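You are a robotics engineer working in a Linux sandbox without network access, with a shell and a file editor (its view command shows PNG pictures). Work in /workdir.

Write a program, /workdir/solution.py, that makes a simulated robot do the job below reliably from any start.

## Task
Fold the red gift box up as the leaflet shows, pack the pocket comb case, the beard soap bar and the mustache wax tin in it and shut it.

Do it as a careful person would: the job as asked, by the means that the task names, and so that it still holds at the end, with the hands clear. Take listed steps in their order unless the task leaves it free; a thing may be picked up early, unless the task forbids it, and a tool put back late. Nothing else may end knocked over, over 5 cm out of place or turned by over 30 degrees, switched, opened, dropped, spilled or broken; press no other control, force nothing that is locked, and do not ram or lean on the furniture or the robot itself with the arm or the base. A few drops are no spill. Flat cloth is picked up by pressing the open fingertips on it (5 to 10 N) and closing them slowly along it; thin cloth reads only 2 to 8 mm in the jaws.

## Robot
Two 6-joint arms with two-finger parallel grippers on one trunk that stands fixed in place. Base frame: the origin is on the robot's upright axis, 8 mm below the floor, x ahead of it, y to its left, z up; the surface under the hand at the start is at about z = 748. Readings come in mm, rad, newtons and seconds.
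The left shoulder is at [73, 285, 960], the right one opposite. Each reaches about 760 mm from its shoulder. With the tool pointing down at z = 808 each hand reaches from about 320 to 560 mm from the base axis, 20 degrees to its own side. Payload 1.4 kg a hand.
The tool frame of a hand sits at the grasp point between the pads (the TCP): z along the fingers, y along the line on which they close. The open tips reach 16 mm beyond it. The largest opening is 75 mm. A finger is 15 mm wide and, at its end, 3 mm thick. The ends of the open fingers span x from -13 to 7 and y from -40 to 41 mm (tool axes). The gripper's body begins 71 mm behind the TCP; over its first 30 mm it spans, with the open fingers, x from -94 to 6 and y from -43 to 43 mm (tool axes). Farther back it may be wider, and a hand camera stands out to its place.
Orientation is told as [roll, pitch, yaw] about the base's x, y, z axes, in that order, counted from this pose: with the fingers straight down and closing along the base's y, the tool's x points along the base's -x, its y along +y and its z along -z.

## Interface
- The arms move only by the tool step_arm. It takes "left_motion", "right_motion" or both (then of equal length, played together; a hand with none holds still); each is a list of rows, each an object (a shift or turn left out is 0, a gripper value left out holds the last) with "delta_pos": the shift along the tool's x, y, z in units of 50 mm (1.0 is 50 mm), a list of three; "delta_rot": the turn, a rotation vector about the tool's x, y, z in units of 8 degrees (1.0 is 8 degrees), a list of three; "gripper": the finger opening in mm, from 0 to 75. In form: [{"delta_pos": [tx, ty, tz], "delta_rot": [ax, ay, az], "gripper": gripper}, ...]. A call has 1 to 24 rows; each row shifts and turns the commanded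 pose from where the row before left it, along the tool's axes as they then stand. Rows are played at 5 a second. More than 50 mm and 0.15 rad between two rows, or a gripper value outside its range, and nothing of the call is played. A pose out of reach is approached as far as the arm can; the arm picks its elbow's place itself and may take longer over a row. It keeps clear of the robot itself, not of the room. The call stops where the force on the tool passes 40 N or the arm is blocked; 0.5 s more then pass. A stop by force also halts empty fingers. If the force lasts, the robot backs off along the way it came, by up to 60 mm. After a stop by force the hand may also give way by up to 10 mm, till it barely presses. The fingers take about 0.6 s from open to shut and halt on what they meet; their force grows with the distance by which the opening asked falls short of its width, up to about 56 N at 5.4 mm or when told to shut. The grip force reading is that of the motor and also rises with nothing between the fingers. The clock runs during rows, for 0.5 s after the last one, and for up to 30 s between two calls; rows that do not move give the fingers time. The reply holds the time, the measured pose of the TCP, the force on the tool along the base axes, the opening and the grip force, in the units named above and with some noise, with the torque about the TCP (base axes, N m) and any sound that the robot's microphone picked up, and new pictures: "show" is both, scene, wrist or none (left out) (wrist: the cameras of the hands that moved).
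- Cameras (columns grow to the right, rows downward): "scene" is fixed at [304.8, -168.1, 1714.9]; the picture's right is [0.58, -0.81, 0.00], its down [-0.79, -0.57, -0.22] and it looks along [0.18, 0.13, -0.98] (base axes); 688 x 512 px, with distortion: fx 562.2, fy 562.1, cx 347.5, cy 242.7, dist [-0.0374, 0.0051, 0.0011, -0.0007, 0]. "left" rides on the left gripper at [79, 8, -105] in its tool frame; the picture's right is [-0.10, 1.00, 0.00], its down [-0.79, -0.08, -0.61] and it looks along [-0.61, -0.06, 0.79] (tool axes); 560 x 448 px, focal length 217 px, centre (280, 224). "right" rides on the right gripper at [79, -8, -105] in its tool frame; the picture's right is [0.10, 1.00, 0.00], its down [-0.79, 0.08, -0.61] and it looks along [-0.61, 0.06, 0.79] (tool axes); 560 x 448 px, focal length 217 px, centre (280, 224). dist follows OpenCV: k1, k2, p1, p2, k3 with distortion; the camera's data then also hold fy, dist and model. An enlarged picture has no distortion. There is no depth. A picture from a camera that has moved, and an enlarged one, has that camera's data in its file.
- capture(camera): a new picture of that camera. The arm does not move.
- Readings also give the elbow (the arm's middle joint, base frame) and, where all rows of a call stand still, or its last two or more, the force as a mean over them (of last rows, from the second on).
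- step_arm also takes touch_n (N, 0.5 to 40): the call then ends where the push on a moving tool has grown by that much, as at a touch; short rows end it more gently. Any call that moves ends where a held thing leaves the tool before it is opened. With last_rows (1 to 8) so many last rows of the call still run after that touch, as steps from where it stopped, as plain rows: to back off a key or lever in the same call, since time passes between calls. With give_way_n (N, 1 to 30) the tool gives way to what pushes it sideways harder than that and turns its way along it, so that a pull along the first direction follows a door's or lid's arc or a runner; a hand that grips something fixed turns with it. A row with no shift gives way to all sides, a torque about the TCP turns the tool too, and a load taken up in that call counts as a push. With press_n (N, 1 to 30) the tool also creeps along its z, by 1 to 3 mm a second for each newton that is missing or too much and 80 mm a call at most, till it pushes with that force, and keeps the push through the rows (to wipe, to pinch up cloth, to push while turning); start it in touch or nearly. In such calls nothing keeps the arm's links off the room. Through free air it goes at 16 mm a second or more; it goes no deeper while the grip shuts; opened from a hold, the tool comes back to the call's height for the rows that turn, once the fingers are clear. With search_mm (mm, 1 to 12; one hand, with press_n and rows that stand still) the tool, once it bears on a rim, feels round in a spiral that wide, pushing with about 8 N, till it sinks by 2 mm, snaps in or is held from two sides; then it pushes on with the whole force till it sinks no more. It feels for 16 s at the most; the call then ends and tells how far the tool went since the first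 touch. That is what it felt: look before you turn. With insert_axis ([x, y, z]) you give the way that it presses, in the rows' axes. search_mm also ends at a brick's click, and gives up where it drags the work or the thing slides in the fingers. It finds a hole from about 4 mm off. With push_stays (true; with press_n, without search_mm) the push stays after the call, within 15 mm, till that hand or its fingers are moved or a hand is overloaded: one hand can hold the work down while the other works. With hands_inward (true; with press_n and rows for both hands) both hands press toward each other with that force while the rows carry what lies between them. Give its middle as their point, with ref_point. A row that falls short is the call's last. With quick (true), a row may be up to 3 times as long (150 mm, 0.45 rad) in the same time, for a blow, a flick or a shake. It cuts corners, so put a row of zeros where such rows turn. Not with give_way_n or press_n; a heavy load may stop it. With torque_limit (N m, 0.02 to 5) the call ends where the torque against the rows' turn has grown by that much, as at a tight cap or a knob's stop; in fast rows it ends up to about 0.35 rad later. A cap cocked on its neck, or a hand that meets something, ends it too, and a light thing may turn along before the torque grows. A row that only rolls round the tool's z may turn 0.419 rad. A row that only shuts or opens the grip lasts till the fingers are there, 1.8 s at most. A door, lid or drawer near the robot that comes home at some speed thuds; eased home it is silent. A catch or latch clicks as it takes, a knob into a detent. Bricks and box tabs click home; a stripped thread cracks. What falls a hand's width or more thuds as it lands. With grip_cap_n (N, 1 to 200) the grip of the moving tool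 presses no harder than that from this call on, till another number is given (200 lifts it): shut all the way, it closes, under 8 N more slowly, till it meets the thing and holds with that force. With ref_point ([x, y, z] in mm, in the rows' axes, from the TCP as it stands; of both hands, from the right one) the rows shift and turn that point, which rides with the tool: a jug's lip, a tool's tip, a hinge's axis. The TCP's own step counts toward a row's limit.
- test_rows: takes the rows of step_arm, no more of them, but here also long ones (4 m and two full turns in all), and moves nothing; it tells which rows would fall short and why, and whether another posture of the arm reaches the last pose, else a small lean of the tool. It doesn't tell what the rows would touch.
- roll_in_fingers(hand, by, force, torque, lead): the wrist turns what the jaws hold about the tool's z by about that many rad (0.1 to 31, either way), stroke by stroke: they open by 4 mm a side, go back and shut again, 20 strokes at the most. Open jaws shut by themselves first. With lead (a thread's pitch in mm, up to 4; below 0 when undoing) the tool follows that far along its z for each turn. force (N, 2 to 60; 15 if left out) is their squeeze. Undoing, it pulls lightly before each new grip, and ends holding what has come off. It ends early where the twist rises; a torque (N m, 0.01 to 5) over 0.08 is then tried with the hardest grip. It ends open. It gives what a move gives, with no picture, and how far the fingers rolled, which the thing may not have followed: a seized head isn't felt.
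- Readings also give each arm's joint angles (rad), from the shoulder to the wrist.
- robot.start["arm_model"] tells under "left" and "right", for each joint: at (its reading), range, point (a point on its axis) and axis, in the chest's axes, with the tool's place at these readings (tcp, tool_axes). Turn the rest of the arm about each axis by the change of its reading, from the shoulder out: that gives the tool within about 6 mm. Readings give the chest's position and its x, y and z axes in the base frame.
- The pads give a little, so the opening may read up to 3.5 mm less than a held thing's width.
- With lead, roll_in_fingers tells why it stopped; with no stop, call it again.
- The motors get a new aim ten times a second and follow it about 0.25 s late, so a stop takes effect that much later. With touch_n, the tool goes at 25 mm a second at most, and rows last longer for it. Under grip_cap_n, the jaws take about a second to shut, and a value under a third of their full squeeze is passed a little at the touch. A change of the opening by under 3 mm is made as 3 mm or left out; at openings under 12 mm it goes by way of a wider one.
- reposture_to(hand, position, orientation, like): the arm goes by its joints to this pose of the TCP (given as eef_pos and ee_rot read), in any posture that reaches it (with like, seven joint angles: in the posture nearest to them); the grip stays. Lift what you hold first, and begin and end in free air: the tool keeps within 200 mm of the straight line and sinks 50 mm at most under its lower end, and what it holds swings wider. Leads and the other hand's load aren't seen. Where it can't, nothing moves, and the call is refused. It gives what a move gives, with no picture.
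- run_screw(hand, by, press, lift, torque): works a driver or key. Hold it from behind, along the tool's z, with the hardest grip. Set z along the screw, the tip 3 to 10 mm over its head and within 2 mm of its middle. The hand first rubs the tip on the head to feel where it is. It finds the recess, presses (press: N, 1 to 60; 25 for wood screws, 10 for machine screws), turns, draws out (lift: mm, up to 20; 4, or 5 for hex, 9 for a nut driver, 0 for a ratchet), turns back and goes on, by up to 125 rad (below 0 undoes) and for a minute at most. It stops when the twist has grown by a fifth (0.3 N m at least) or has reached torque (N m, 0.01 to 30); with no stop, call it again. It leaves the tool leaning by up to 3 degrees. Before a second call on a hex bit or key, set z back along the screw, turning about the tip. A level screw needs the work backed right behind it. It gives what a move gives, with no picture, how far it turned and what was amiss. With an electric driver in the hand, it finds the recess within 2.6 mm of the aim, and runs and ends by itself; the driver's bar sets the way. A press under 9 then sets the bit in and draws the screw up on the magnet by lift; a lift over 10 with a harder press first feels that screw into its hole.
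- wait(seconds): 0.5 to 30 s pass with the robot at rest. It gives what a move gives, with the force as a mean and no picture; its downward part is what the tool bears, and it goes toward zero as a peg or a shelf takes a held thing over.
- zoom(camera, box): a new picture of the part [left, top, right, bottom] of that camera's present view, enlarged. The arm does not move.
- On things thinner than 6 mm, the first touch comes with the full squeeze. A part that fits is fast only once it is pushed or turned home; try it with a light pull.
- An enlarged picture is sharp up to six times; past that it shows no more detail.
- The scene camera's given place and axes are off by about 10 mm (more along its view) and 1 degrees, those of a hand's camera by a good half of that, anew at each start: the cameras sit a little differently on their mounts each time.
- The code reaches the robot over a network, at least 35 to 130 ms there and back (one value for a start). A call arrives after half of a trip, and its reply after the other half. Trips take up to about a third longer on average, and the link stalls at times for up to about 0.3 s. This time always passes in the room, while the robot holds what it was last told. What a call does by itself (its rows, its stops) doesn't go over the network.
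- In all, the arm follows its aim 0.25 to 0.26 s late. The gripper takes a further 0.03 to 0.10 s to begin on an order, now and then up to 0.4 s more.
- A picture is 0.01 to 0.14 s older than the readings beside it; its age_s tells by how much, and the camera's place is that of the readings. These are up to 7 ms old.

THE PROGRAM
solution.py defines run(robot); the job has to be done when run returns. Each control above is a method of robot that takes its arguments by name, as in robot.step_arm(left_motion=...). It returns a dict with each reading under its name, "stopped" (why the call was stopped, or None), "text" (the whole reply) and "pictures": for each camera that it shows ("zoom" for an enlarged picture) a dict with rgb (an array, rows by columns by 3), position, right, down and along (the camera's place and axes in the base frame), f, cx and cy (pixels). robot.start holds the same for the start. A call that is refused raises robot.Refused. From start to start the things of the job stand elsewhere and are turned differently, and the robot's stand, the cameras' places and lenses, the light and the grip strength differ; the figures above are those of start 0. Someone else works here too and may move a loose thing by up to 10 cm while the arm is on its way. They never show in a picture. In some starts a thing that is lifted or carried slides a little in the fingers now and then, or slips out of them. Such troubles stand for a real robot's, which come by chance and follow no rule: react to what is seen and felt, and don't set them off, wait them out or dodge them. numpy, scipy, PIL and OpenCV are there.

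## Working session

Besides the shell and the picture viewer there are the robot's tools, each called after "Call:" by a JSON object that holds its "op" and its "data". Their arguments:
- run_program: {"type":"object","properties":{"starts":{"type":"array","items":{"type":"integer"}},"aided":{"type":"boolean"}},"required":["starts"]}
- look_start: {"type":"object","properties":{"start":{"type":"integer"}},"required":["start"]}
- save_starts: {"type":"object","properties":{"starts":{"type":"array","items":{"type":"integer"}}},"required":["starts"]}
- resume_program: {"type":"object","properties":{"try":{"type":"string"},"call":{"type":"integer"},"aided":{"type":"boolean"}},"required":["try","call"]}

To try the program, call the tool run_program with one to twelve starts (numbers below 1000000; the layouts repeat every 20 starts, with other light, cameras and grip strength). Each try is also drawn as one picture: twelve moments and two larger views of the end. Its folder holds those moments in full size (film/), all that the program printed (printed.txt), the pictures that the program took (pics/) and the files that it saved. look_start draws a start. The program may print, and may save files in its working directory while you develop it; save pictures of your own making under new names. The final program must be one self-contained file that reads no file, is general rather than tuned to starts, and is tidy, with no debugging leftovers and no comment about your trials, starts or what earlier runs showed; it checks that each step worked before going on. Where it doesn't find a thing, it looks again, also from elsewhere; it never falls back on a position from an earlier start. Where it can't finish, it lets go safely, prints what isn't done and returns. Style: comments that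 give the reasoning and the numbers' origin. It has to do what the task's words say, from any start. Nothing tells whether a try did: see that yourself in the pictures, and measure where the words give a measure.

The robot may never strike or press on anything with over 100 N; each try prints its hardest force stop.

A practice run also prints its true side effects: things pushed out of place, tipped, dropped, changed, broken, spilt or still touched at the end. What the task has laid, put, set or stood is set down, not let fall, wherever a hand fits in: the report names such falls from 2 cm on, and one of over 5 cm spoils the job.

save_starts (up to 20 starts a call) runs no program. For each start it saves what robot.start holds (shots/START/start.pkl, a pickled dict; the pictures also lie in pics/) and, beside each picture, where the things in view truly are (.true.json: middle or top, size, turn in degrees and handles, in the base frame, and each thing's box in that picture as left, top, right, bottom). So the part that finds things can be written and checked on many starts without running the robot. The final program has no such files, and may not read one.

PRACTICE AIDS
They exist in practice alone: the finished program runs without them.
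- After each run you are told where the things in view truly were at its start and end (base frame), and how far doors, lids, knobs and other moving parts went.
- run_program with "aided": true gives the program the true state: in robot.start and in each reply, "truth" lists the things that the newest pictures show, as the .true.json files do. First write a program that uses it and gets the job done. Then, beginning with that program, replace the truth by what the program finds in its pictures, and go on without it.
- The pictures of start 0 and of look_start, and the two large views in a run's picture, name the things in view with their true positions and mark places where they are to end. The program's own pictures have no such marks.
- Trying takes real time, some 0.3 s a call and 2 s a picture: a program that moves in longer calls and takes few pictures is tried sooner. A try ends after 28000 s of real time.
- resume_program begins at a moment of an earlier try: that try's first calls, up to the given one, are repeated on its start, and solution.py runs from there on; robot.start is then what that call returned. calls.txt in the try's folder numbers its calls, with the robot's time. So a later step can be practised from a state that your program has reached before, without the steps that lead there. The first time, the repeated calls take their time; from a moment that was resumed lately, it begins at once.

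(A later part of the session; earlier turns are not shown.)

```bash
cd /workdir/src; cat p8_job.py; cat p3_box.py
```

```text
# ---------------------------------------------------------------------------- the job

class Job(Packer):
    """The order of the steps, each with its check.  A finished fold has to be within 5 degrees of square;
    a flap that is only lifted has to stand high enough for the next step's finger to get at it."""

    STATION = 391       # x of the box: nearer, the hand cameras meet the trunk; farther, the wrists meet their limits
    # The farthest that hands and wrists get behind the box in the folds above; the leading hand's side has u > 0.
    # The points lie close together along three lines, so that the leaflet's edge cannot come between them.
    BEHIND = np.linspace([(146, 200, 25), (225, 231, 54), (-200, 158, 36)],
                         [(225, 231, 54), (353, 233, 50), (-325, 158, 48)], 9).reshape(-1, 3)

    def __init__(self, robot):
        super().__init__(robot)
        self.places = {}            # where each thing was last seen
        self.lead = 'right'         # the hand that works behind the box

    def back_off(self):
        """After a stop: set down what is held, loosen the jaws and draw the hands back along their fingers."""
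        if self.carrying:
            with suppress(Trouble):
                self.put_back()
        for hand in HANDS:
            here = self.here(hand)
            u, _, z = here.pose[:3, 3]
            if hand in self.way_out or z > 215 or (u > 220 and z > 100):
                continue
            loose = here._replace(jaws=min(75, self.arms[hand].width + 10))
            for way in -50 * here.pose[:3, 2] + (0, 0, 15), (10, 0, 40), (40, 0, 10):
                with suppress(Trouble):
                    self.go(hand, *[loose] * 3, beside(loose, *way), step=10, grip_cap_n=200)
                    break

    def get_clear(self):
        for _ in range(3):
            with suppress(Trouble):
                return self.withdraw()
            self.back_off()
        raise Failure('the hands cannot get clear of the box')

    def try_once(self, what, action, hand=None, **expected):
        """Do the action, draw back and look.  expected: the folds that it should leave."""
        try:
            action()
        except Trouble as trouble:
            print(f'{what}: {trouble}')
            self.back_off()
        self.get_clear()
        self.inspect({crease(hand, name): angle for name, angle in expected.items()})

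    def until(self, what, done, action, hand=None, tries=3, **expected):
        """Try the action until the check passes."""
        while not done():
            if not tries:
                raise Failure(f'could not {what}')
            self.try_once(what, action, hand, **expected)
            tries -= 1

    def bend(self, hand, action, least, tries=3, settle=False, **expected):
        """Repeat a fold until the first of the named panels keeps at least that angle."""
        def attempt():
            if settle:
                self.settle_box()
            action(hand)

        name = next(iter(expected))
        self.until(f'fold the {crease(hand, name)}', lambda: self.angle(hand, name) >= least, attempt,
                   hand, tries, **expected)

    def lock(self, hand, *names):
        """These creases stay square from now on, and are no longer measured."""
        self.locked |= {crease(hand, name) for name in names}
        self.folds.update(dict.fromkeys(self.locked, 90.))

    def slide(self, x=STATION, slack=8):
        """Bring the box square before the robot, its middle at that x."""
        goal = level(x, 0, self.box[2, 3], -90)
        self.until('slide the box into place',
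                   lambda: alike(self.box, goal, 15, .06) and abs(self.box[0, 3] - x) < slack,
                   lambda: self.drag(goal), tries=14)

    def farthest(self, wanted, points, hand='right'):
        """The x for the box, up to the wanted one, at which those points on that hand's side clear the leaflet."""
        while leaflet_room(self.leaflet, apply(level(wanted, 0, self.box[2, 3], -90) @ MIRROR[hand], points)) < 12:
            wanted -= 2
        return wanted

    def settle_box(self):
        """Put the box where the hands can work behind it, if the folding has shoved it away."""
        self.slide(self.farthest(385, np.vstack([self.edges(), self.BEHIND]), self.lead), slack=13)

    def clear_table(self):
        self.places = {name: self.find(name) for name in THINGS}
        for name in sorted(THINGS, key=lambda n: -abs(self.places[n][1, 3])):
            if self.in_the_way(name, self.places[name]):
                self.until(f'move the {name} aside', lambda: not self.in_the_way(name, self.locate(name)),
                           lambda: self.put_aside(name), tries=6)
        self.withdraw()

    def locate(self, name):
        self.places[name] = self.find(name)
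        return self.places[name]

    def lift_back_wall(self):
        self.lead = max('right', 'left', key=lambda hand: self.farthest(385, self.BEHIND, hand))
        self.slide(self.farthest(335, RIM))
        self.folding = True
        self.lift_wall('back')

    def lift_wall(self, wall):
        def attempt(hand):
            self.bend(hand, lambda h: self.pop_ear(h, wall), 22, tries=10, **{wall + '_ear': 33})
            self.raise_wall(hand, wall)

        self.bend(self.lead, attempt, 28, **{wall: 40, wall + '_ear': 36})
        self.until(f'flatten the {wall} ear', lambda: self.angle(self.lead, wall + '_ear') < 19,
                   lambda: self.flatten_ear(self.lead, wall), self.lead, **{wall + '_ear': 12})

    def lift_front_wall(self):
        # The front ear lies nearest to the trunk, so the box goes a little farther out for it.
        self.slide(self.farthest(self.STATION + 12, self.edges()), slack=7)
        self.lift_wall('front')

    def stand_long_walls(self):
        self.bend(self.lead, self.stand_back, 85, settle=True, back=92, back_ear=-4)
        self.bend(self.lead, self.stand_front, 85, settle=True, front=91, front_ear=-5)

    def fold_ears(self):
        for hand in self.lead, OTHER[self.lead]:
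            self.bend(hand, self.fold_back_ear, 85, settle=True, back_ear=93)
            self.bend(hand, self.fold_front_ear, 85, settle=True, front_ear=93)
        # Folding its ears may leave a wall leaning out.  They would then stand too high for the sides to close over.
        self.bend(self.lead, lambda hand: self.stand_back(hand, 94, 3), 85, settle=True, back=89)
        self.bend(self.lead, lambda hand: self.stand_front(hand, 94, 3), 85, settle=True, front=89)

    def fold_side(self, hand):
        clicks = self.clicks        # each side has two tabs
        self.slide()
        self.until(f'lift the {hand} side', lambda: self.side_lift(hand) > 22, lambda: self.pop_side(hand),
                   hand, 8, top=8, inner=24)
        self.bend(hand, self.raise_side, 35, tries=5, outer=46, top=8, inner=33)
        self.until(f'latch the {hand} side', lambda: self.clicks >= clicks + 2, lambda: self.latch_side(hand),
                   hand, 4, outer=90, top=90, inner=90)
        self.lock(hand, 'outer', 'top', 'inner', 'front_ear', 'back_ear')

    def fold_left_side(self):
        self.fold_side('left')

    def fold_right_side(self):
        self.fold_side('right')
        self.lock(None, 'front', 'back')

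    def is_packed(self, name):
        self.locate(name)
        u, v, _ = np.abs(apply(self.in_box(name), thing_outline(name))).max(0)
        return u < 88 and v < 60

    def pack_things(self):
        self.slide()
        for name in THINGS:
            self.until(f'pack the {name}', lambda: self.is_packed(name), lambda: self.pack(name), tries=6)

    def make_room_for_flaps(self):
        def has_room(name):
            self.locate(name)
            return not self.crowding(name).any()

        for name in THINGS:     # setting one down may have shoved another one
            self.until(f'ease the {name} inward', lambda: has_room(name), lambda: self.ease_inward(name), tries=5)

    def fold_flaps(self):
        self.slide()
        for hand in HANDS:
            self.bend(hand, self.fold_wing, 85, wing=92)
        self.bend('right', self.fold_tuck, 60, tuck=73)
        if self.folds['tuck'] < 71:     # a full press leaves 75 degrees; a flatter flap is harder to lead in
            self.try_once('press the tuck flap on', lambda: self.fold_tuck('right'), tuck=75)

    def shut_lid(self):
        def lower():
            self.bend('right', self.lower_lid, 45, lid=50, tuck=73)

        def lead_in(hand):
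            lower()         # a miss may have drawn the lid up again
            self.tuck_in(hand)

        def attempt():      # with its flap outside the box, the lid springs back to about 55 degrees
            self.bend('right', lead_in, 64, tries=5, lid=78, tuck=95)
            self.press_lid('right')

        self.slide()
        lower()
        for hand in HANDS:
            self.lock(hand, 'wing')
        self.until('press the lid home', lambda: self.lid_home and self.folds['lid'] > 85, attempt, lid=90)

    STEPS = ('calibrate', 'clear_table', 'lift_back_wall', 'lift_front_wall', 'stand_long_walls', 'fold_ears',
             'fold_left_side', 'fold_right_side', 'pack_things', 'make_room_for_flaps', 'fold_flaps', 'shut_lid')


def run(robot):
    job = Job(robot)
    for number, step in enumerate(job.STEPS):
        try:
            getattr(job, step)()
        except (Trouble, Failure, ValueError, cv2.error) as reason:     # the last two: a picture too poor to fit
            print(f'Stopped: {reason}.  Not done:', ', '.join(job.STEPS[number:]).replace('_', ' '))
            with suppress(Failure):
                job.back_off()
                job.get_clear()
            return
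    print('The box is folded, packed and shut.')
# ---------------------------------------------------------------------------- the box
# Box frame: origin under the middle of the base, u to the right, v toward the lid, z up.
# The die cut is measured from enlarged pictures of the flat blank; the card is 2 mm thick.
# Only the right half is given.  A fold angle is 0 when flat and 90 in the finished box.

def symmetric(half):
    return half + [(-u, v) for u, v in half[::-1]]


Panel = namedtuple('Panel', 'parent hinge axis outline')
EAR = [(86, 58), (133.5, 58), (137.4, 62), (137.4, 96.3), (112.5, 110.3), (86, 112)]
WING = [(86.6, 116.8), (95.9, 120.9), (104.2, 127.1), (113, 136.6), (121.5, 148.5), (129.5, 162.1),
        (129.5, 201), (80, 218.6)]
TUCK = [(75.7, 223.7), (75.7, 253.5), (74.1, 261.9), (69.2, 269.2), (62.2, 273.9), (53.8, 275.6)]
PANELS = {
    'base': Panel(None, None, None, symmetric([(88.3, -56), (88.3, 56)])),
    'front': Panel('base', (0, -56), (-1, 0), symmetric([(3, -103), (7.6, -105.8), (10.8, -113.4),
                                                         (86, -113.4), (86, -56)])),
    'back': Panel('base', (0, 56), (1, 0), symmetric([(86, 56), (86, 114.3)])),
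    'lid': Panel('back', (0, 114.3), (1, 0), symmetric([(80, 114.3), (80, 223.7)])),
    'tuck': Panel('lid', (0, 223.7), (1, 0), symmetric(TUCK)),
    'front_ear': Panel('front', (86, 0), (0, -1), [(u, -v) for u, v in EAR[::-1]]),
    'back_ear': Panel('back', (86, 0), (0, -1), EAR),
    'outer': Panel('base', (88.3, 0), (0, -1), [(88.3, -56.7), (146.4, -56.7), (146.4, 56.7), (88.3, 56.7)]),
    'top': Panel('outer', (146.4, 0), (0, -1), [(146.4, -53.7), (151, -53.5), (151, 53.5), (146.4, 53.7)]),
    'inner': Panel('top', (151, 0), (0, -1), [(151, -53.5), (206.8, -50.7), (206.8, 50.7), (151, 53.5)]),
    'wing': Panel('lid', (80, 0), (0, -1), [(80, 116)] + WING),
}
MIDDLE = ('base', 'front', 'back', 'lid', 'tuck')       # the other panels come in pairs
OUTLINE = np.array(symmetric(
    [(10.8, -113.4), (86, -113.4)] + PANELS['front_ear'].outline[:-1]
    + [(133.5, -56.7), (146.4, -56.7), (146.4, -53.7), (206.8, -50.7), (206.8, 50.7), (146.4, 53.7),
       (146.4, 56.7), (133.5, 56.7)] + EAR[1:] + WING + [(80, 223.7)] + TUCK))


def crease(side, name):
    """The key under which the fold angle of a panel on that side is kept."""
    return name if name in MIDDLE else f'{side} {name}'


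@lru_cache(256)
def hinge(name, angle):
    R, pivot = rotv(np.array([*PANELS[name].axis, 0]) * np.radians(angle)), np.array([*PANELS[name].hinge, 1.])
    return pose(R, pivot - R @ pivot)


def panel(name, **angles):
    """The pose that takes points of a right-hand panel from the flat blank to the folded box."""
    parent = PANELS[name].parent
    return panel(parent, **angles) @ hinge(name, angles.get(name, 0)) if parent else np.eye(4)


SHEETS = [(side, name) for name in PANELS for side in HANDS if side == 'right' or name not in MIDDLE]
CREASES = [crease(*sheet) for sheet in SHEETS[1:]]
CORNERS = [np.array([(u, v, 1) for u, v in PANELS[name].outline]) for _, name in SHEETS]


def sheet_poses(folds):
    """The poses of all panels, left and right, for these fold angles."""
    angles = {side: {name: folds.get(crease(side, name), 0) for name in PANELS} for side in HANDS}
    return np.array([MIRROR[side] @ panel(name, **angles[side]) for side, name in SHEETS])


def sprung_back(angle):
    """What this card keeps of a bend that was held for six seconds or more: it takes 146 degrees to keep 90."""
    return min(angle - 13.5, .65 * angle - 5)


# ---------------------------------------------------------------------------- hand poses
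# Every motion is written for the right hand on the right side of the box, in the box frame.
# The left hand makes the mirror image of it.

Aim = namedtuple('Aim', 'pose force jaws')
MIRROR = {'left': np.diag([-1., 1, 1, 1]), 'right': np.eye(4)}
SWAP_FINGERS = {'left': np.diag([1., -1, 1, 1]), 'right': np.eye(4)}


def facing(camera, lean=0, toward=None):
    """Fingers down with the camera at that azimuth (0 outward, 270 toward the robot); then the
    hand leans over toward an azimuth, by default the camera's."""
    c, s = cos_sin(camera if toward is None else toward)
    return rotv(np.radians(lean) * np.array([-s, c, 0])) @ rz(camera + 180) @ DOWN


def abreast(lean, rock=0, yaw=0):
    """Jaws closing along u; the hand rocks toward the robot and then leans outward."""
    return rz(yaw) @ ry(lean) @ rx(rock) @ facing(270)


def aim(point, R, force=(0, 0, 0), jaws=None, spot=(0, 0, 0)):
    """Put a spot of the hand (tool axes, from between the fingertips) on a point."""
    return Aim(pose(R, np.subtract(point, R @ spot)), np.array(force, float), jaws)


def beside(target, u=0, v=0, z=0):
    """The same aim some way off, pressing on nothing."""
    return Aim(shift(u, v, z) @ target.pose, np.zeros(3), target.jaws)


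def pressing(target, down, forward=0):
    """The same aim, pressing down and toward the robot."""
    return target._replace(force=np.array([0., -forward, -down]))


def astride(z, lean, width, jaws=None, down=0):
    """Jaws over a side wall, the outer fingertip on it at the height z."""
    return aim((89.5, -5, z), abreast(lean, 33), (0, 0, -down), width if jaws is None else jaws, (0, -width / 2, 0))


def finger_points():
    """Points on one shut finger.  It is a wedge, straight on the camera's side (x = 7)."""
    depth, back, thickness = [0, 30, 57, 73], [-6, -33, -57, -90], [3, 10, 21, 29]
    return np.array([(x, y, -d) for d in range(0, 74, 3) for y in (d / 24, np.interp(d, depth, thickness))
                     for x in np.linspace(np.interp(d, depth, back), 7, 12)])


FINGER = finger_points()
FINGERS = np.vstack([FINGER, FINGER * (1, -1, 1)])


def against(name, angles, point, R, gap=0, push=0, fingers=FINGERS):
    """Shut fingers on the outside of a folded panel, their tip over a point of the blank.
    With a gap they hover that far off; without one they may push."""
    T, outline = panel(name, **angles), np.float32(PANELS[name].outline)
    local = fingers @ (T[:3, :3].T @ R).T + (*point, 0)
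    depth = max(z for u, v, z in local.tolist() if cv2.pointPolygonTest(outline, (u, v), False) >= 0)
    return aim(apply(T, (*point, -depth - gap)), R, T[:3, 2] * push * (gap == 0), 0)


# ---------------------------------------------------------------------------- the things
# berth: the pose in which a thing first touches the base, in its hand's half of the box frame.
# The comb case ends along the front wall, the soap and the tin side by side behind it; that
# leaves room for the lid's flaps.  leans: how the hand may lean when it grips, the best first.

Thing = namedtuple('Thing', 'hand colour size round leans berth')
THINGS = {
    'comb case': Thing('right', 'tan', (105, 34, 16), False, (10, 0, 20, 30, 40),
                       aim((14, -19, 2), rx(10), spot=(0, -17, 0)).pose),
    'soap bar': Thing('right', 'green', (72, 46, 19), False, (10, 0, 20, 30),
                      aim((34, 5, 2), rx(18), spot=(0, -23, 0)).pose),
    'wax tin': Thing('left', 'black', (51, 51, 18), True, (37,),
                     aim((18, 21, 2), ry(-13) @ rz(270), spot=(0, -25, 0)).pose),
}


def thing_outline(name):
    """Points round the foot of a thing, in its own frame."""
    thing = THINGS[name]
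    ring = np.array([(*cos_sin(angle), 0) for angle in np.arange(0, 360, 22.5)])
    if not thing.round:
        ring /= np.abs(ring).max(1, keepdims=True)
    return ring * thing.size / 2
```

```bash
cd /workdir/src; cat p2_arm.py; cat dev.py xr.py res.sh; ls /workdir /workdir/runs 2>/dev/null | tail -50
```

```text
# ---------------------------------------------------------------------------- the arms

DOWN = np.diag([-1., 1., -1.])      # the tool's axes at zero roll, pitch and yaw
TIP = shift(-1, 0, 15.5)            # from the TCP to the middle of the fingertips
MOTORS = [0, 1, 3, 4, 5, 6]         # the third of the seven joint readings is always zero

# What kind of joints these are, from the shoulder to the wrist: identified by comparing the commands,
# the readings and the hand cameras' true poses.  What differs from one set-up to the next is calibrated.
STIFFNESS = np.array([80, 80, 80, 10, 10, 10.])         # of the servos, N m / rad
LAG = np.radians([.2, .8, .6, .42, .4, .38])            # friction: a motor stops short by this
SAG = np.radians([0, .05, .14, .4, .45, 0])             # bending behind the motor, per N m
HANG = np.radians([0, 0, 0, .1, .12, .15])              # slack taken up by gravity
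PLAY = np.radians([.18, .06, .04, .04, .04, .02])       # slack taken up by the last motion
MASSES = (1.47, .98, .47, .4, .6)                       # kg: upper arm to gripper

Waypoint = namedtuple('Waypoint', 'q force jaws')       # joints, push on the world, opening


def read_pose(reply, hand):
    R = Rotation.from_euler('xyz', reply[hand + '_ee_rot']).as_matrix()
    return pose(R @ DOWN, reply[hand + '_eef_pos'])


class Chain:
    """The nominal kinematics of one arm, by which the robot reads and commands its tool."""

    def __init__(self, model, chest):
        self.home = np.array(model['at'])[MOTORS]
        self.limits = np.array(model['range'])[MOTORS]
        self.points = np.array(model['point'])[MOTORS] + chest
        self.axes = unit(np.array(model['axis'])[MOTORS])
        self.tool = pose(nearest_rotation(np.transpose(model['tool_axes'])), model['tcp'] + chest)

    def frames(self, q):
        """The tool's pose, its Jacobian and a point on each joint's axis."""
        R, p, axes, points = np.eye(3), np.zeros(3), [], []
        for axis, point, angle in zip(self.axes, self.points, q - self.home):
            axes.append(R @ axis)
            points.append(R @ point + p)
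            R = R @ rotv(axis * angle)
            p = points[-1] - R @ point
        T, axes, points = pose(R, p) @ self.tool, np.array(axes), np.array(points)
        return T, np.vstack([np.cross(axes, T[:3, 3] - points).T, axes.T]), points

    def forward(self, q):
        return self.frames(q)[0]

    def inverse(self, T, q, limits=None):
        """Joint angles near q that give the pose T.  At a joint's limit, the place is kept before the turn."""
        low, high = (self.limits if limits is None else limits).T
        weight = np.array([6, 6, 6, 200, 200, 200.])
        for _ in range(60):
            now, J, _ = self.frames(q)
            miss = weight * np.r_[T[:3, 3] - now[:3, 3], logr(T[:3, :3] @ now[:3, :3].T)]
            J = J * weight[:, None]
            step = np.linalg.solve(J.T @ J + 100 * np.eye(6), J.T @ miss)
            J[:, np.where(step < 0, q <= low, q >= high)] = 0
            step = np.linalg.solve(J.T @ J + 100 * np.eye(6), J.T @ miss)
            if norm(step) < 2e-5:
                break
            q = np.clip(q + step * min(1, .4 / np.abs(step).max()), low, high)
        return q


class Arm:
    """One arm as it really is: where its fingertips are, and what to command to put them there."""

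    def __init__(self, hand, start):
        self.hand = hand
        self.chain = Chain(start['arm_model'][hand], np.round(start['chest position']))
        self.offsets, self.base = np.zeros(6), np.eye(4)    # errors that the calibration finds
        self.mount = self.nominal_mount = None              # the hand camera, seen from the tip
        self.way = np.zeros(6)                              # the way each joint last moved, -1..1
        # Command minus reading, per joint, as a linear function of traits(); learnt in free air.
        self.lead = np.c_[np.zeros((6, 2)), LAG]
        self.lead_cov = np.tile(np.diag(np.radians([.5, .05, .12]) ** 2), (6, 1, 1))
        self.before_rows = deque(maxlen=24)                 # what was commanded before each of the last rows
        self.read(start)
        self.first_load = self.gravity(self.q)
        self.rest()

    def read(self, reply):
        self.reading = read_pose(reply, self.hand)
        # The pose is read more finely than the joints, so the joints are taken from it.
        self.q = self.chain.inverse(self.reading, np.array(reply[self.hand + '_joint angles'])[MOTORS])
        self.width = reply[self.hand + '_gripper_width']

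    def rest(self):
        """Take the measured state for the commanded one, as the robot does after a stop."""
        self.command, self.sent_jaws = self.reading, self.width
        self.goal = Waypoint(self.q, np.zeros(3), float(np.clip(self.width, 0, 75)))

    def take_back(self, count):
        """Forget the last rows, which the robot has not played."""
        for _ in range(count):
            self.command, self.sent_jaws, self.goal = self.before_rows.pop()

    def gravity(self, q):
        T, J, points = self.chain.frames(q)
        centres = np.vstack([(points[1:5] + points[2:6]) / 2, apply(T, (-40, 0, -90))])
        torque = np.zeros(6)
        for n, (centre, mass) in enumerate(zip(centres, MASSES), 2):
            lever = centre - points[:n]
            torque[:n] += 9.81e-3 * mass * (J[4, :n] * lever[:, 0] - J[3, :n] * lever[:, 1])
        return torque

    def flex(self, q):
        load = self.gravity(q)
        return SAG * load + HANG * np.tanh(load / .05) - PLAY * self.way

    def traits(self, q):
        return np.c_[np.ones(6), (self.gravity(q) - self.first_load) * [1, 1, 1, 8, 8, 0], self.way]

    def learn(self, before):
        """Kalman update of self.lead for the joints that have just moved freely."""
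        traits = self.traits(self.q)
        surprise = self.chain.inverse(self.command, self.q) - self.q - (traits * self.lead).sum(1)
        for j, (f, cov) in enumerate(zip(traits, self.lead_cov)):
            if abs(self.q[j] - before[j]) > .012 and .9 < abs(self.way[j]) < 1.1:
                cov[0, 0] += np.radians(.05) ** 2
                gain = cov @ f / (f @ cov @ f + np.radians(.2) ** 2)
                self.lead[j] += gain * surprise[j]
                cov -= np.outer(gain, f @ cov)

    def tip(self, q=None):
        """True pose of the fingertips at the joint readings q (the present ones by default)."""
        q = self.q if q is None else q
        return self.base @ self.chain.forward(q + self.offsets + self.flex(q)) @ TIP

    def hides(self, q, camera, points):
        """The share of the points that the arm would hide from a camera; it is about 100 mm thick."""
        T, _, joints = self.chain.frames(q)
        beads = np.linspace(joints, [*joints[1:], T[:3, 3]], 8).reshape(-1, 1, 3) - camera[:3, 3]
        return (norm(np.cross(beads, unit(points - camera[:3, 3])), axis=2) < 50).any(0).mean()

    def error(self):
        return (self.tip() - self.tip(self.goal.q))[:3, 3]

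    def solve(self, T, near=None):
        """Joint readings at which the fingertips truly have the pose T.  High above the table the wrist
        may meet its limit; the hand is then allowed to lean by 13 degrees."""
        near = self.chain.home * [1, 1, 1, 1, 1, 0] if near is None else near
        limits = self.chain.limits + self.offsets[:, None] + [.03, -.03]
        tool = inv(self.base) @ T @ inv(TIP)
        q = self.chain.inverse(tool, near + self.offsets, limits)
        if not alike(self.chain.forward(q), tool, 1.5, .23):
            raise Trouble(f'the {self.hand} hand cannot reach {np.round(T[:3, 3])}')
        return q - self.offsets - self.flex(q - self.offsets)

    def line(self, targets, step, turn):
        """Waypoints along straight lines through the (pose, force, jaws) targets."""
        path, (q, force, jaws), A = [], self.goal, self.tip(self.goal.q)
        for B, end_force, end_jaws in targets:
            end_jaws = jaws if end_jaws is None else end_jaws
            length, angle = apart(A, B)
            count = int(np.ceil(max(1, length / step, angle / turn, norm(end_force - force) / 3.01)))
            for part in np.arange(1, count + 1) / count:
                q = self.solve(between(A, B, part), q)
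                path.append(Waypoint(q, force + part * (end_force - force), jaws + part * (end_jaws - jaws)))
            A, force, jaws = B, end_force, end_jaws
        return path

    def arc(self, T, jaws):
        """Waypoints to the pose T that are straight in the joints, for large turns in free air."""
        end, count = self.solve(T), 1
        while True:
            joints = np.linspace(self.goal.q, end, count + 1)
            poses = [self.chain.forward(q) for q in joints]
            if all(alike(A, B, 38, .115) for A, B in zip(poses, poses[1:])):
                return [Waypoint(q, np.zeros(3), self.goal.jaws if jaws is None else jaws) for q in joints[1:]]
            count += 1 + count // 3

    def row(self, point, last):
        """The step_arm row that leads to a waypoint.  The joints are springs, so a force is made
        by commanding each of them past its place by the torque it needs over its stiffness."""
        self.before_rows.append((self.command, self.sent_jaws, self.goal))
        change = point.q - self.goal.q
        self.way = self.way + (np.sign(change) - self.way) * np.minimum(1, np.abs(change) / .004)
        self.goal = point
        T, J, _ = self.chain.frames(point.q + self.offsets)
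        force = self.base[:3, :3].T @ point.force
        give = J.T @ np.r_[force, np.cross(TIP[2, 3] * T[:3, 2], force)] / 1000 / STIFFNESS
        T = self.chain.forward(point.q + (self.traits(point.q) * self.lead).sum(1) + give)
        length, angle = apart(self.command, T)
        T = between(self.command, T, 1 / max(1, length / 49, angle / .147))     # a row's limits
        delta, self.command = inv(self.command) @ T, T
        row = {'delta_pos': (delta[:3, 3] / 50).tolist(),
               'delta_rot': (logr(delta[:3, :3]) / np.radians(8)).tolist()}
        # The gripper does not make changes of under 3 mm well, so small ones are saved up.
        if abs(point.jaws - self.sent_jaws) >= 3 or (last and point.jaws != self.sent_jaws):
            self.sent_jaws = point.jaws
            row['gripper'] = float(np.clip(point.jaws, 0, 75))
        return row


class Rig:
    """Both arms: plays waypoints on the robot and deals with its stops."""

    def __init__(self, robot):
        self.robot = robot
        self.arms = {hand: Arm(hand, robot.start) for hand in HANDS}
        self.clicks = 0             # tabs heard clicking home
        self.carrying = None        # the held thing's name, and the aim at which it was picked up

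    def call(self, control, **arguments):
        try:
            reply = getattr(self.robot, control)(**arguments)
        except self.robot.Refused as refusal:
            raise Failure(f'the robot refused a call: {refusal}') from None
        for arm in self.arms.values():
            if arm.hand + '_eef_pos' in reply:
                arm.read(reply)
        self.clicks += ''.join(re.findall(r'heard:.*', reply.get('text', ''))).count('click')
        return reply

    def wait(self, seconds):
        self.call('wait', seconds=seconds)

    def play(self, paths, **options):
        """Play waypoints for one or both hands together; the shorter path waits at its end."""
        paths = {hand: path or [self.arms[hand].goal] for hand, path in paths.items()}
        done, total = 0, max(map(len, paths.values()))
        while done < total:
            numbers = range(done, min(total, done + 24))
            rows = {hand + '_motion': [self.arms[hand].row(path[min(n, len(path) - 1)], n >= len(path) - 1)
                                       for n in numbers] for hand, path in paths.items()}
            reply = self.call('step_arm', **rows, **options)
            stop = reply['stopped']
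            if stop and 'held thing' in stop and not self.carrying:
                # A flap sliding out from between the fingers ends the call too; that is harmless.
                for hand, arm in self.arms.items():
                    arm.command, arm.sent_jaws = arm.reading, arm.width
                    paths.setdefault(hand, [arm.goal])
                row = re.search(r'in row (\d+)', reply['text'])
                done += int(row[1]) if row else len(numbers)
                total = max(total, done + 1)
            elif stop:
                for arm in self.arms.values():
                    arm.rest()
                raise Trouble(stop)
            elif short := re.search(r'.*out of reach.*?row (\d+).*', reply['text']):
                # That row is the call's last for both hands, but only the one that fell short is reset.
                for hand in paths:
                    self.arms[hand].take_back(len(numbers) - int(short[1]))
                    if f'{hand} hand out of reach' in reply['text']:
                        self.arms[hand].rest()
                raise Trouble(short[0])
            else:
                done += len(numbers)
        return reply

    def settle(self, hands):
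        """Creep up to within 1 mm of the goal by leaning on the joints that friction holds back."""
        for _ in range(4):
            hands = [hand for hand in hands if norm(self.arms[hand].error()) > 1]
            if not hands:
                return
            for arm in map(self.arms.get, hands):
                short = arm.goal.q - arm.q
                onward = arm.way * np.sign(short) > .5
                way = np.where(onward, arm.way + .7 * short / arm.lead[:, 2], .8 * np.sign(short))
                arm.way = np.where(np.abs(short) < np.radians([.1, .15, .15, .2, .2, .4]), arm.way, np.clip(way, -3, 3))
            self.play({hand: [] for hand in hands})



# ======================= development layer (never part of the final file) =======================
import pickle,builtins,sys,time,traceback
np.set_printoptions(suppress=True,precision=1,linewidth=200)
def print(*a):
    for f in ('o.txt','trace.txt'): builtins.print(*a,file=open(f,'a'))
def trace(*a): builtins.print(*a,file=open('trace.txt','a'))
GEO=pickle.load(open('/workdir/dev/truthgeo.pkl','rb'))[0]
FULL={'comb case':'pocket comb case','soap bar':'beard soap bar','wax tin':'mustache wax tin'}
def short(k): return ''.join({'left':'L','right':'R','front':'f','back':'b','lid':'l','tuck':'tk','front_ear':'fe','back_ear':'be','outer':'o','top':'t','inner':'i','wing':'w'}[w] for w in k.split())
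def tkey(n): return n.replace('lid wing','wing').replace('wall top','top').replace(' wall','').replace(' ear','_ear').replace(' flap','')
def tfolds(s):
    T={tkey(n[13:]):t for n,t in s.truth.items() if 'now' in t}; A={n:t['now'] for n,t in T.items()}
    def tilt(n):
        a=s.box[:3,:3].T@T[n]['axis']*(1 if 'left' in n else -1); return np.degrees(np.arctan2(a[2],a[1]))
    for n in T:
        if 'back_ear' in n: A.setdefault('back',tilt(n))
        if 'front_ear' in n: A.setdefault('front',-tilt(n))
    for n in T:
        if 'wing' in n: A.setdefault('lid',(tilt(n)+90)%360-90-A.get('back',91 if s.folds['back']>60 else s.folds['back']))
    return A
def tbox(s):
    X=[];Y=[];yaw=None
    for n,t in s.truth.items():
        if n=='red gift box': X.append([0,0]);Y.append(t['centre'][:2]); yaw=t['yaw']; s.__dict__.setdefault('tz',t['foot_top_z'][0])
        if n[13:] in ('front wall','back wall','left outer wall','right outer wall'): X.append(GEO[n[13:]+':pivot']);Y.append(t['pivot'][:2])
    if yaw is None: return None
    X=np.array(X);Y=np.array(Y);a=X-X.mean(0);b=Y-Y.mean(0); c,n=cos_sin(yaw)
    R=rz(np.degrees(np.arctan2((a[:,0]*b[:,1]-a[:,1]*b[:,0]).sum()+3000*n,(a*b).sum()+3000*c)))
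    return s.G@pose(R,np.r_[Y.mean(0)-R[:2,:2]@X.mean(0),s.tz])
def titem(s,n):
    t=s.truth.get(FULL[n]); return None if t is None else s.G@level(*t['centre'][:2],t['foot_top_z'][0],t['yaw'])
def rel(A,B): D=inv(A)@B; return np.r_[D[:2,3],yaw_of(D)]
class Dev(Job):
    G=np.eye(4); calls=0; truth={}; shown={}; nview=0; tag=''; CHEAT=()
    def call(s,control,**a):
        r=Job.call(s,control,**a); s.calls+=1; s.reply={k:v for k,v in r.items() if k!='pictures'}
        new={t['name']:t for t in r.get('truth',[])}; s.truth={**s.truth,**new} if control=='zoom' else new
        for l in r['text'].split('\n'):
            if l.startswith(('stopped','heard')) or 'out of reach' in l: (trace if 'held thing' in l and not s.carrying else print)('  !!',s.calls,where(),l[:170].replace('; the commanded pose is now the measured one',''))
        return r
    def state(s,hands):
        B=tbox(s); A=tfolds(s); ch={k:v for k,v in A.items() if abs(v-s.shown.get(k,0))>(.4 if v<6 else 1.5)}; s.shown={**s.shown,**ch}
        trace(s.calls,where(),*['%s%s g%.0f F%s'%(h[0].upper(),s.own(h,s.arms[h].tip()).pose[:3,3],s.arms[h].width,np.int32(np.round((inv(s.box@MIRROR[h]))[:3,:3]@s.reply.get(h+'_wrist_force',(0,0,0))))) for h in hands],
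            '' if B is None or np.abs(rel(s.box,B)).max()<1.5 else 'box%s'%rel(s.box,B),*["%s=%.*f"%(short(k),int(abs(v)<6),v) for k,v in sorted(ch.items())],
            *['%s%s t%s'%(n[:4],np.int32(np.round(apply(inv(s.arms[THINGS[n].hand].tip())@s.G,s.truth[FULL[n]]['centre']))),s.truth[FULL[n]].get('tilt')) for n in THINGS if s.carrying and FULL[n] in s.truth and norm(titem(s,n)[:3,3]-s.arms[THINGS[n].hand].tip()[:3,3])<40])
    SLOW=()
    def go(s,hand,*a,**k):
        if where() in s.SLOW:
            for x in a: Job.go(s,hand,x,**k); s.hand_view(OTHER[hand],s.arms[hand].tip()[:3,3],90); s.hand_view(hand,s.arms[hand].tip()[:3,3],70); s.state([hand])
            raise Failure('slow')
        Job.go(s,hand,*a,**k); s.state([hand]+[OTHER[hand]]*bool(k.get('other')))
    def wait(s,t): Job.wait(s,t); s.state([])
    def log(s,cam,v):
        pic=s.lastpic; pickle.dump(dict(call=s.calls,cam=cam,by=where(),pic={**pic,'rgb':cv2.imencode('.jpg',pic['rgb'],[1,96,cv2.IMWRITE_JPEG_SAMPLING_FACTOR,cv2.IMWRITE_JPEG_SAMPLING_FACTOR_444])[1]},T=v.T,box=s.box,G=s.G,truth=s.truth,tips={h:a.tip() for h,a in s.arms.items()},widths={h:a.width for h,a in s.arms.items()}),open('views.pkl','ab')); return v
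    def scene_view(s,*a): return s.log('scene',Job.scene_view(s,*a))
    def hand_view(s,h,*a): return s.log(h,Job.hand_view(s,h,*a))
    def calibrate(s):
        Job.calibrate(s); B=tbox(s)
        if B is not None: s.G=s.box@inv(B)
        print('cal',s.calls,'box',s.box[:3,3],'%.0f'%yaw_of(s.box),'gauge',None if B is None else (s.box-B)[:3,3],'leaflet',None if s.leaflet is None else rel(np.eye(4),s.leaflet))
    def inspect(s,creases):
        B0,F0=s.box,dict(s.folds); o=''; s.truth={}
        try: Job.inspect(s,creases)
        finally:
            B=tbox(s); A=tfolds(s)
            if B is not None: o='err%s'%rel(B,s.box) if np.abs(rel(B,s.box)).max()>2 else ''
            pickle.dump(dict(call=s.calls,creases=creases,box0=B0,folds0=F0,box=s.box,folds=dict(s.folds),tbox=B,tfolds=A,tag=s.tag,locked=set(s.locked)),open('insp.pkl','ab'))
            print(s.calls,s.tag,*['mv%s'%np.int32(rel(B0,s.box))]*int(np.abs(rel(B0,s.box)).max()>3),*[o]*bool(o),*['sh%.2f'%s.share]*int(s.share<.72),*['%s=%.0f%s'%(short(k),v,'(%.0f)'%A[k] if abs(A.get(k,v)-v)>4 else '') for k,v in sorted(s.folds.items()) if k in creases or (abs(v-F0[k])>6 or abs(A.get(k,v)-v)>8) and k[-3:] not in('top','ner')])
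    def find(s,n):
        T=Job.find(s,n); A=titem(s,n); trace('find',n,rel(np.eye(4),T))
        if A is not None and norm((T-A)[:2,3])>5: print('  find err',n,(T-A)[:2,3])
        if s.folds['back']>60 and abs(rel(s.box,T)[0])<100: print('  in',n[:4],np.int32(rel(s.box,T)))
        return T
    def save(s,name):
        d={k:v for k,v in s.__dict__.items() if k not in('robot','views','lastpic')}; d['arms']={h:{**a.__dict__,'before_rows':0,'goal':tuple(a.goal),'chain':a.chain.__dict__} for h,a in s.arms.items()}; d['way_out']={}
        pickle.dump(d,open(name+'.pkl','wb')); print('--',name,s.calls)
def where():
    f=sys._getframe(1)
    while f and (f.f_code.co_name in ('call','play','go','wait','state','swing','settle','log','scene_view','hand_view','search','<listcomp>','<lambda>','enter','leave')): f=f.f_back
    return '%s:%d'%(f.f_code.co_name,f.f_lineno-f.f_code.co_firstlineno) if f else '?'
_mf=Measurement.fit
def _m(s,*a): r=_mf(s,*a); Dev.share=r[2]; return r
Measurement.fit=_m
_vi=View.__init__
def _v(s,p,T): Dev.lastpic=p; _vi(s,p,T)
View.__init__=_v
def _tagged(n):
    f=getattr(Job,n)
    def g(s,*a,**k): s.tag=n+''.join(' '+x[0] for x in a if isinstance(x,str)); return f(s,*a,**k)
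    setattr(Dev,n,g)
for _n in 'drag ease_inward put_aside pack pop_ear raise_wall flatten_ear stand_back stand_front fold_back_ear fold_front_ear pop_side raise_side latch_side fold_wing fold_tuck lower_lid tuck_in press_lid'.split(): _tagged(_n)
def load(robot,f):
    s=Dev.__new__(Dev); s.__dict__=pickle.load(open(f,'rb')); s.robot=robot; s.__dict__.pop('share',0)
    for h,d in list(s.arms.items()):
        a=Arm.__new__(Arm); a.__dict__=d; c=Chain.__new__(Chain); c.__dict__=d['chain']; a.chain=c; a.goal=Waypoint(*a.goal); a.before_rows=deque(maxlen=24); s.arms[h]=a
    return s
RESUME=UNTIL=None
def run(robot):
    steps=Job.STEPS; t0=time.time()
    if RESUME: s=min((load(robot,f) for f in __import__('glob').glob('/workdir/runs/%s*/%s.pkl'%RESUME)),key=lambda s:np.mean([norm(np.subtract(t['centre'],s.truth[t['name']]['centre'])) for t in robot.start['truth'] if 'centre' in t and t['name'] in s.truth])); steps=steps[steps.index(RESUME[1])+1:]
    else: s=Dev(robot)
    try:
        for step in steps:
            getattr(s,step)(); s.save(step)
            if step==UNTIL: break
        else: print('DONE')
    except (Trouble,Failure) as e: print('FAILED',s.calls,repr(e),[f'{f.name}:{f.lineno}' for f in traceback.extract_tb(e.__traceback__)][1:])
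    except Exception: print('CRASH',traceback.format_exc())
    with suppress(Failure): s.back_off(); s.get_clear()
    print('real %.0f s'%(time.time()-t0))
def run(robot):
    s=load(robot,'/workdir/runs/%s.pkl'%XSTATE)
    for a in s.arms.values():
        old=a.reading; a.read(robot.start); a.command=a.reading@inv(old)@a.command
    try:
        s.folds.update(XF)
        s.inspect(XF); s.inspect(XF); print('box',s.box[:3,3],yaw_of(s.box))
        XDO(s)
        print('DONE')
    except (Trouble,Failure) as e: print('FAILED',s.calls,repr(e))
    except Exception: print('CRASH',traceback.format_exc())
# sh res.sh 118 : outcome of each try, troubles, and repeated actions
for d in /workdir/runs/$1_*; do echo "== ${d##*start} $(grep -E '^(DONE|FAILED|CRASH)' $d/o.txt | cut -c1-120) $(grep -E '^-- ' $d/o.txt | tail -1) | $(grep -E '^[0-9]+ [a-z]' $d/o.txt | awk '{print $2 (length($3)==1?$3:"")}' | uniq -c | awk '$1>1 && ($2!="drag" || $1>3){printf "%sx%s ",$2,$1}')"
grep -vE '^([0-9]+ |--|cal|real|DONE|FAILED|  in |  find err)|heard: click, click' $d/o.txt | cut -c1-130 | uniq | head -6
grep -q DONE $d/o.txt || grep -E '^[0-9]+ ' $d/o.txt | tail -${2:-4} | cut -c1-130; done
128_start108
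129_start100
130_start100
131_start100
132_start100
133_start36
134_start106
135_start106
136_start106
137_start106
138_start100
139_start106
140_start100
141_start100
142_start54
143_start100
144_start120
144_start121
144_start123
144_start124
144_start126
144_start128
144_start130
144_start133
144_start134
144_start136
144_start137
144_start139
145_start134
146_start142
146_start143
146_start145
146_start147
146_start149
146_start151
146_start152
146_start153
146_start154
146_start155
146_start158
146_start174
147_start154
147_start155
148_start155
149_start0
150_start155
151_start154
152_start154
__pycache__
solution.py
```

```bash
cd /workdir/src; mkdir -p ../bak8; cp p*.py ../bak8/; cat ed.py; cat dry.py | head -70; sed -n 1,110p p5_bench.py
```

```text
def sub(f,a,b):
    s=open(f).read(); assert a in s,(f,a); open(f,'w').write(s.replace(a,b))
def cut(f,a,b,new):
    s=open(f).read(); i=s.index(a); j=s.index(b,i) if b else len(s); open(f,'w').write(s[:i]+new+s[j:])
# offline check of each fold: reach, trunk, arm gap, card hits in transit, room needed ahead
import sys,os; sys.path.insert(0,'/workdir/dev'); import viz,fast,glob,numpy as np
exec(''.join(open(f).read() for f in sorted(glob.glob('/workdir/src/p[0-9]*.py'))))
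def where():
    f=sys._getframe(2); o=[]
    while f.f_code.co_name not in('one','<module>'):
        if f.f_code.co_name not in('go','<lambda>'): o.append('%s:%d'%(f.f_code.co_name,f.f_lineno-f.f_code.co_firstlineno))
        f=f.f_back
    return '<'.join(o[:3])
class R: start=viz.ST
class D(Job):
    def parts(s,h):
        a=s.arms[h]; return viz.hand(a.tip(),a.width,h)+viz.links(h,a.q+a.flex(a.q))
    def play(s,paths,**o):
        w=where(); n=max(map(len,paths.values())); ang={k.replace('_',' '):v for k,v in s.folds.items()}; transit=any(t in w for t in('enter','swing','withdraw','hold_'))
        def rec(k,v,*i):
            if v<s.m.get(k,(999,))[0]: s.m[k]=(round(v),w,*i)
        for k in range(n):
            for h,p in paths.items():
                a=s.arms[h]
                if p: a.goal=p[min(k,len(p)-1)]; a.q=a.goal.q; a.width=a.goal.jaws if not s.grab else s.grab
                m=np.degrees(np.abs(a.q[:,None]-a.chain.limits).min(1)); rec('joint',m.min(),m.argmin()+1)
            if k%3==2 or k==n-1:
                pp={h:s.parts(h) for h in HANDS}; rec('gap',*viz.mind(pp['left'],pp['right']))
                for h in paths:
                    a=s.arms[h]; P=np.vstack(pp[h][:-2]); rec('body',np.hypot(np.maximum(P[:,0]-130,0),np.maximum(P[:,2]-830,0)).min()-42,h[0])
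                    rec('low',min(Q[:,2].min() for Q in pp[h][2:4]+pp[h][6:])-740); Q=apply(inv(s.box),P); Q=Q[Q[:,2]<265]; i=(Q[:,1]-.55*Q[:,2]).argmax(); rec('ahead',-(Q[i,1]-.55*Q[i,2]),np.int32(Q[i]))
                    L=Q[Q[:,2]<30]
                    if len(L): rec('wide',-np.abs(L[:,0]).max())
                    if transit and a.goal.force[2]>-1 and n>1 and (k>2 or 'leave' not in w): rec('card',*fast.full(h,inv(s.box)@a.tip(),int(a.goal.jaws),ang,B=s.box,P=pp[h])[2],h[0],k,n)
    def settle(s,h): pass
    def wait(s,t): pass
    def hand_view(s,*a): return s
    def held_view(s,*a): pass
def fit_thing(s,n,p): s.grab=THINGS[n].size[1]; return p
def seq(L):
    O=OTHER[L]; S=[('pop_ear back',L,dict(back_ear=33)),('raise_wall back',L,dict(back=42)),('flatten_ear back',L,dict(back_ear=0)),('pop_ear front',L,dict(front_ear=33)),('raise_wall front',L,dict(front=45)),('flatten_ear front',L,dict(front_ear=0)),('stand_back',L,dict(back=93,back_ear=-10)),('stand_front',L,dict(front=93,front_ear=-20))]
    for h in L,O: S+=[('fold_back_ear',h,dict(back_ear=93)),('fold_front_ear',h,dict(front_ear=93))]
    for h in HANDS: S+=[('pop_side',h,dict(top=8,inner=24,back=89,front=89)),('raise_side',h,dict(outer=46,inner=33)),('crease_ridge',h,dict(top=50,inner=30)),('roll_side',h,dict(outer=90,top=90,inner=90))]
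    return S+[('pack',n,{}) for n in THINGS]+[('fold_wing',h,dict(wing=92)) for h in HANDS]+[('fold_tuck',L,dict(tuck=77)),('lower_lid',L,dict(lid=50)),('tuck_in',L,dict(lid=74,tuck=101)),('press_lid',L,dict(lid=90,tuck=90))]
def one(i,x,y=0,L='right',yaw=-90):
    s=D(R); s.box=level(x,y,740,yaw); S=seq(L); s.m={}; s.grab=0; s.places={n:level(400,-400 if THINGS[n].hand=='right' else 400,740,-60) for n in THINGS}
    for n,h,d in S[:i]: s.folds.update({crease(h,k):v for k,v in d.items()})
    s.swing(dict.fromkeys(HANDS,s.LOOKOUT),level(385,y,740,-90)); s.m={}; n,h,d=S[i]
    try: getattr(s,n.split()[0])(h,*n.split()[1:]); s.folds.update({crease(h,k):v for k,v in d.items()}); s.withdraw(); e=''
    except Trouble as t: e=str(t)+str([f'{f.name}:{f.line[:50]}' for f in __import__('traceback').extract_tb(t.__traceback__)[1:3]])
    lim=dict(joint=5,gap=22,body=10,low=12,card=6)
    return f'{i} {n} {h[0]} x{x} ahead{-s.m.get("ahead",[0])[0]}{s.m.get("ahead",[0])[-1]} wide{-s.m.get("wide",[0])[0]} body{s.m.get("body",[0])[0]} '+' '.join(f'{k}{v}' for k,v in s.m.items() if v[0]<lim.get(k,-999)).replace('np.int64','')+' '+e
if __name__=='__main__':
    import multiprocessing as mp
    J=eval(sys.argv[1]) if len(sys.argv)>1 else [(i,330 if i<2 else 385) for i in range(len(seq('right')))]
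    with mp.Pool(2) as p: print(*p.starmap(one,J,1),sep='\n')
# ---------------------------------------------------------------------------- moving and looking

class Bench(Rig):
    """The robot at its table: motions in the box's frame, and what the cameras tell of the box."""

    # (fingertip, facing) for the calibration: four high views, then the postures used in folding.
    SURVEY = [((150, 0, 150), (270, 8, 0)), ((140, 20, 140), (330, 15)), ((150, -30, 140), (225, 15, 320)),
              ((140, 30, 130), (20, 20, 0)), ((150, 80, 75), (270, 22, 290)), ((110, 60, 75), (270, 60, 352)),
              ((120, 30, 70), (245, 60, 335)), ((90, 20, 65), (300, 45, 330)), ((90, -60, 60), (0, 25, 350)),
              ((90, 30, 60), (0, 45, 330)), ((170, 0, 60), (0, 42)), ((120, 30, 60), (0, 32, 300)),
              ((120, 20, 60), (270, 36, 290)), ((190, 10, 60), (270, 8, 320))]
    # From here a hand camera sees the whole box past the fingers, and the scene camera sees it too.
    LOOKOUT = aim((265, -70, 175), facing(345, 50), jaws=0)
    INWARD = aim((50, 110, 1010), facing(345))      # high above the trunk, from the base's origin

    def __init__(self, robot):
        super().__init__(robot)
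        self.cameras = robot.start['pictures']
        self.scene = self.cameras['scene']
        self.scene_fix = np.eye(4)      # corrects the given pose of the scene camera
        self.box = level(385, 0, 740, -90)      # nominal, until the blank has been found
        self.folds = {crease(side, name): 0. for side in HANDS for name in PANELS if name != 'base'}
        self.locked = set()             # the creases that cannot move any more
        self.leaflet = self.table = None
        self.folding = False            # from then on the box stays square before the robot
        self.lid_home = False           # whether the lid was felt to go all the way down
        self.way_out = {}               # of the hand that holds the box

    def world(self, hand, target, frame=None):
        frame = (self.box if frame is None else frame) @ MIRROR[hand]
        return Aim(frame @ target.pose @ SWAP_FINGERS[hand], frame[:3, :3] @ target.force, target.jaws)

    def own(self, hand, T, jaws=None):
        """A pose of the fingertips in the base frame, as an aim of that hand."""
        return Aim(inv(self.box @ MIRROR[hand]) @ T @ SWAP_FINGERS[hand], np.zeros(3), jaws)

    def here(self, hand):
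        arm = self.arms[hand]
        return self.own(hand, arm.tip(arm.goal.q))

    def stray(self, hand):
        """How far the fingertips have stopped from their goal, in that hand's half of the box frame."""
        return self.arms[hand].error() @ (self.box @ MIRROR[hand])[:3, :3]

    def go(self, hand, *aims, other=(), step=25, turn=.12, exact=False, **options):
        """Move along straight lines, at step mm and turn rad a row; the other hand may move too.
        exact is for motions that end in free air, where the hand can be made to arrive."""
        plans = {hand: aims, OTHER[hand]: other} if other else {hand: aims}
        before = {h: self.arms[h].q for h in plans}
        self.play({h: self.arms[h].line([self.world(h, a) for a in plans[h]], step, turn) for h in plans}, **options)
        if exact:
            free = [h for h in plans if not self.arms[h].goal.force.any()]
            for h in free:
                self.arms[h].learn(before[h])
            self.settle(free)

    def swing(self, targets, frame=None, **options):
        self.play({hand: self.arms[hand].arc(self.world(hand, target, frame).pose, target.jaws)
                   for hand, target in targets.items()}, **options)

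    @staticmethod
    def gate(target):
        """Beside the box and above the things, where the hand has room to turn."""
        u, v, z = target.pose[:3, 3]
        return beside(target, max(225 - u, 15), min(0, 20 - v / 2), max(105 - z, 10))

    def enter(self, hand, target):
        self.swing({hand: self.gate(target)})
        self.go(hand, beside(target))

    def leave(self, hand):
        here = self.here(hand)
        path = [here] + self.way_out.pop(hand, [])
        self.go(hand, *path, self.gate(path[-1]))

    def withdraw(self):
        """Both hands to the lookouts.  The holder goes last, or a bent flap would fling the box away."""
        nominal = level(385, 0, self.box[2, 3], -90)
        for hand in sorted(HANDS, key=lambda h: h in self.way_out):
            u, _, z = self.here(hand).pose[:3, 3]
            if self.folding and (u < 220 or z < 100):
                self.leave(hand)
            elif z < 70:
                self.go(hand, beside(self.here(hand), z=75 - z))
        self.swing(dict.fromkeys(HANDS, self.LOOKOUT), nominal, grip_cap_n=200)

    def park(self):
        """Both hands high up beside their shoulders, out of the scene camera's view of the table."""
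        self.swing(dict.fromkeys(HANDS, aim((470, 0, 0), facing(270), jaws=0)), level(215, 0, 985, -90))

    def scene_view(self, point=None, radius=None):
        """An enlarged picture by the scene camera round a point, or of all that it sees.
        The camera may stand beside the robot; the arm on that side then swings inward for the picture."""
        height, width = self.scene['rgb'].shape[:2]
        window, camera = [0, 0, width, height], self.scene_fix @ camera_pose(self.scene)
        grid = np.array([(x, y, 0) for x in np.linspace(-1, 1, 7) for y in np.linspace(-1, 1, 7)])
        spots = (450, 0, self.box[2, 3]) + grid * (200, 400, 0)
        if point is not None:
            window, spots = self.window(self.scene, camera, point, radius), point + grid * radius / 2
        arm = self.arms['left' if camera[1, 3] > 0 else 'right']
        inward = self.world(arm.hand, self.INWARD, level(0, 0, 0, -90)).pose
        path = [arm.goal]
        if arm.hides(arm.q, camera, spots) > arm.hides(arm.solve(inward), camera, spots) + .15:
            path += arm.arc(inward, None)
            self.play({arm.hand: path})
        picture = self.call('zoom', camera='scene', box=window)['pictures']['zoom']
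        if path[1:]:
            self.play({arm.hand: path[::-1]})
        return View(picture, self.scene_fix @ camera_pose(picture))
```

```bash
cd /workdir/runs; grep -n "raise_side" 147_start154/trace.txt | head -24 | cut -c1-150; grep -E "^-- " 147_start154/o.txt 147_start155/o.txt
```

```text
324:620 raise_side:16 L[257.8   2.7  38.4] g70 F[1 0 1] 
325:625 raise_side:17 L[247.5  -0.9  12.9] g70 F[-1  1  0] 
326:627 raise_side:19 L[80.  -4.3 60.4] g70 F[ 1 -1  2]  Li=57 Lo=86 Lt=20
327:628 raise_side:20 
328:629 raise_side:21 L[199.4  -5.3  75.6] g70 F[-1  2  0]  Li=31 Lo=47 Lt=9
331:635 raise_side l Li=19(31) Lo=47 Lt=22(9)
395:723 raise_side:16 R[259.9   0.   39.5] g70 F[0 0 1] 
396:727 raise_side:17 R[245.    0.8  13.8] g70 F[0 0 0] 
397:729 raise_side:19 R[82.8 -4.8 57. ] g70 F[ 1 -1  2]  Ri=70 Ro=79 Rt=18
398:730 raise_side:20 
399:731 raise_side:21 R[200.2  -3.7  75.3] g70 F[0 1 0]  Ri=40 Ro=43 Rt=8
402:737 raise_side r Ri=34(40) Ro=44 Rt=12
147_start154/o.txt:-- calibrate 40
147_start154/o.txt:-- clear_table 120
147_start154/o.txt:-- lift_back_wall 257
147_start154/o.txt:-- lift_front_wall 395
147_start154/o.txt:-- stand_long_walls 463
147_start154/o.txt:-- fold_ears 573
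147_start154/o.txt:-- fold_left_side 683
147_start154/o.txt:-- fold_right_side 791
147_start154/o.txt:-- pack_things 953
147_start154/o.txt:-- make_room_for_flaps 1064
147_start154/o.txt:-- fold_flaps 1128
147_start154/o.txt:-- shut_lid 1202
147_start155/o.txt:-- calibrate 40
147_start155/o.txt:-- clear_table 161
147_start155/o.txt:-- lift_back_wall 294
147_start155/o.txt:-- lift_front_wall 444
147_start155/o.txt:-- stand_long_walls 506
147_start155/o.txt:-- fold_ears 620
147_start155/o.txt:-- fold_left_side 726
147_start155/o.txt:-- fold_right_side 847
147_start155/o.txt:-- pack_things 999
147_start155/o.txt:-- make_room_for_flaps 1058
147_start155/o.txt:-- fold_flaps 1124
147_start155/o.txt:-- shut_lid 1218
```

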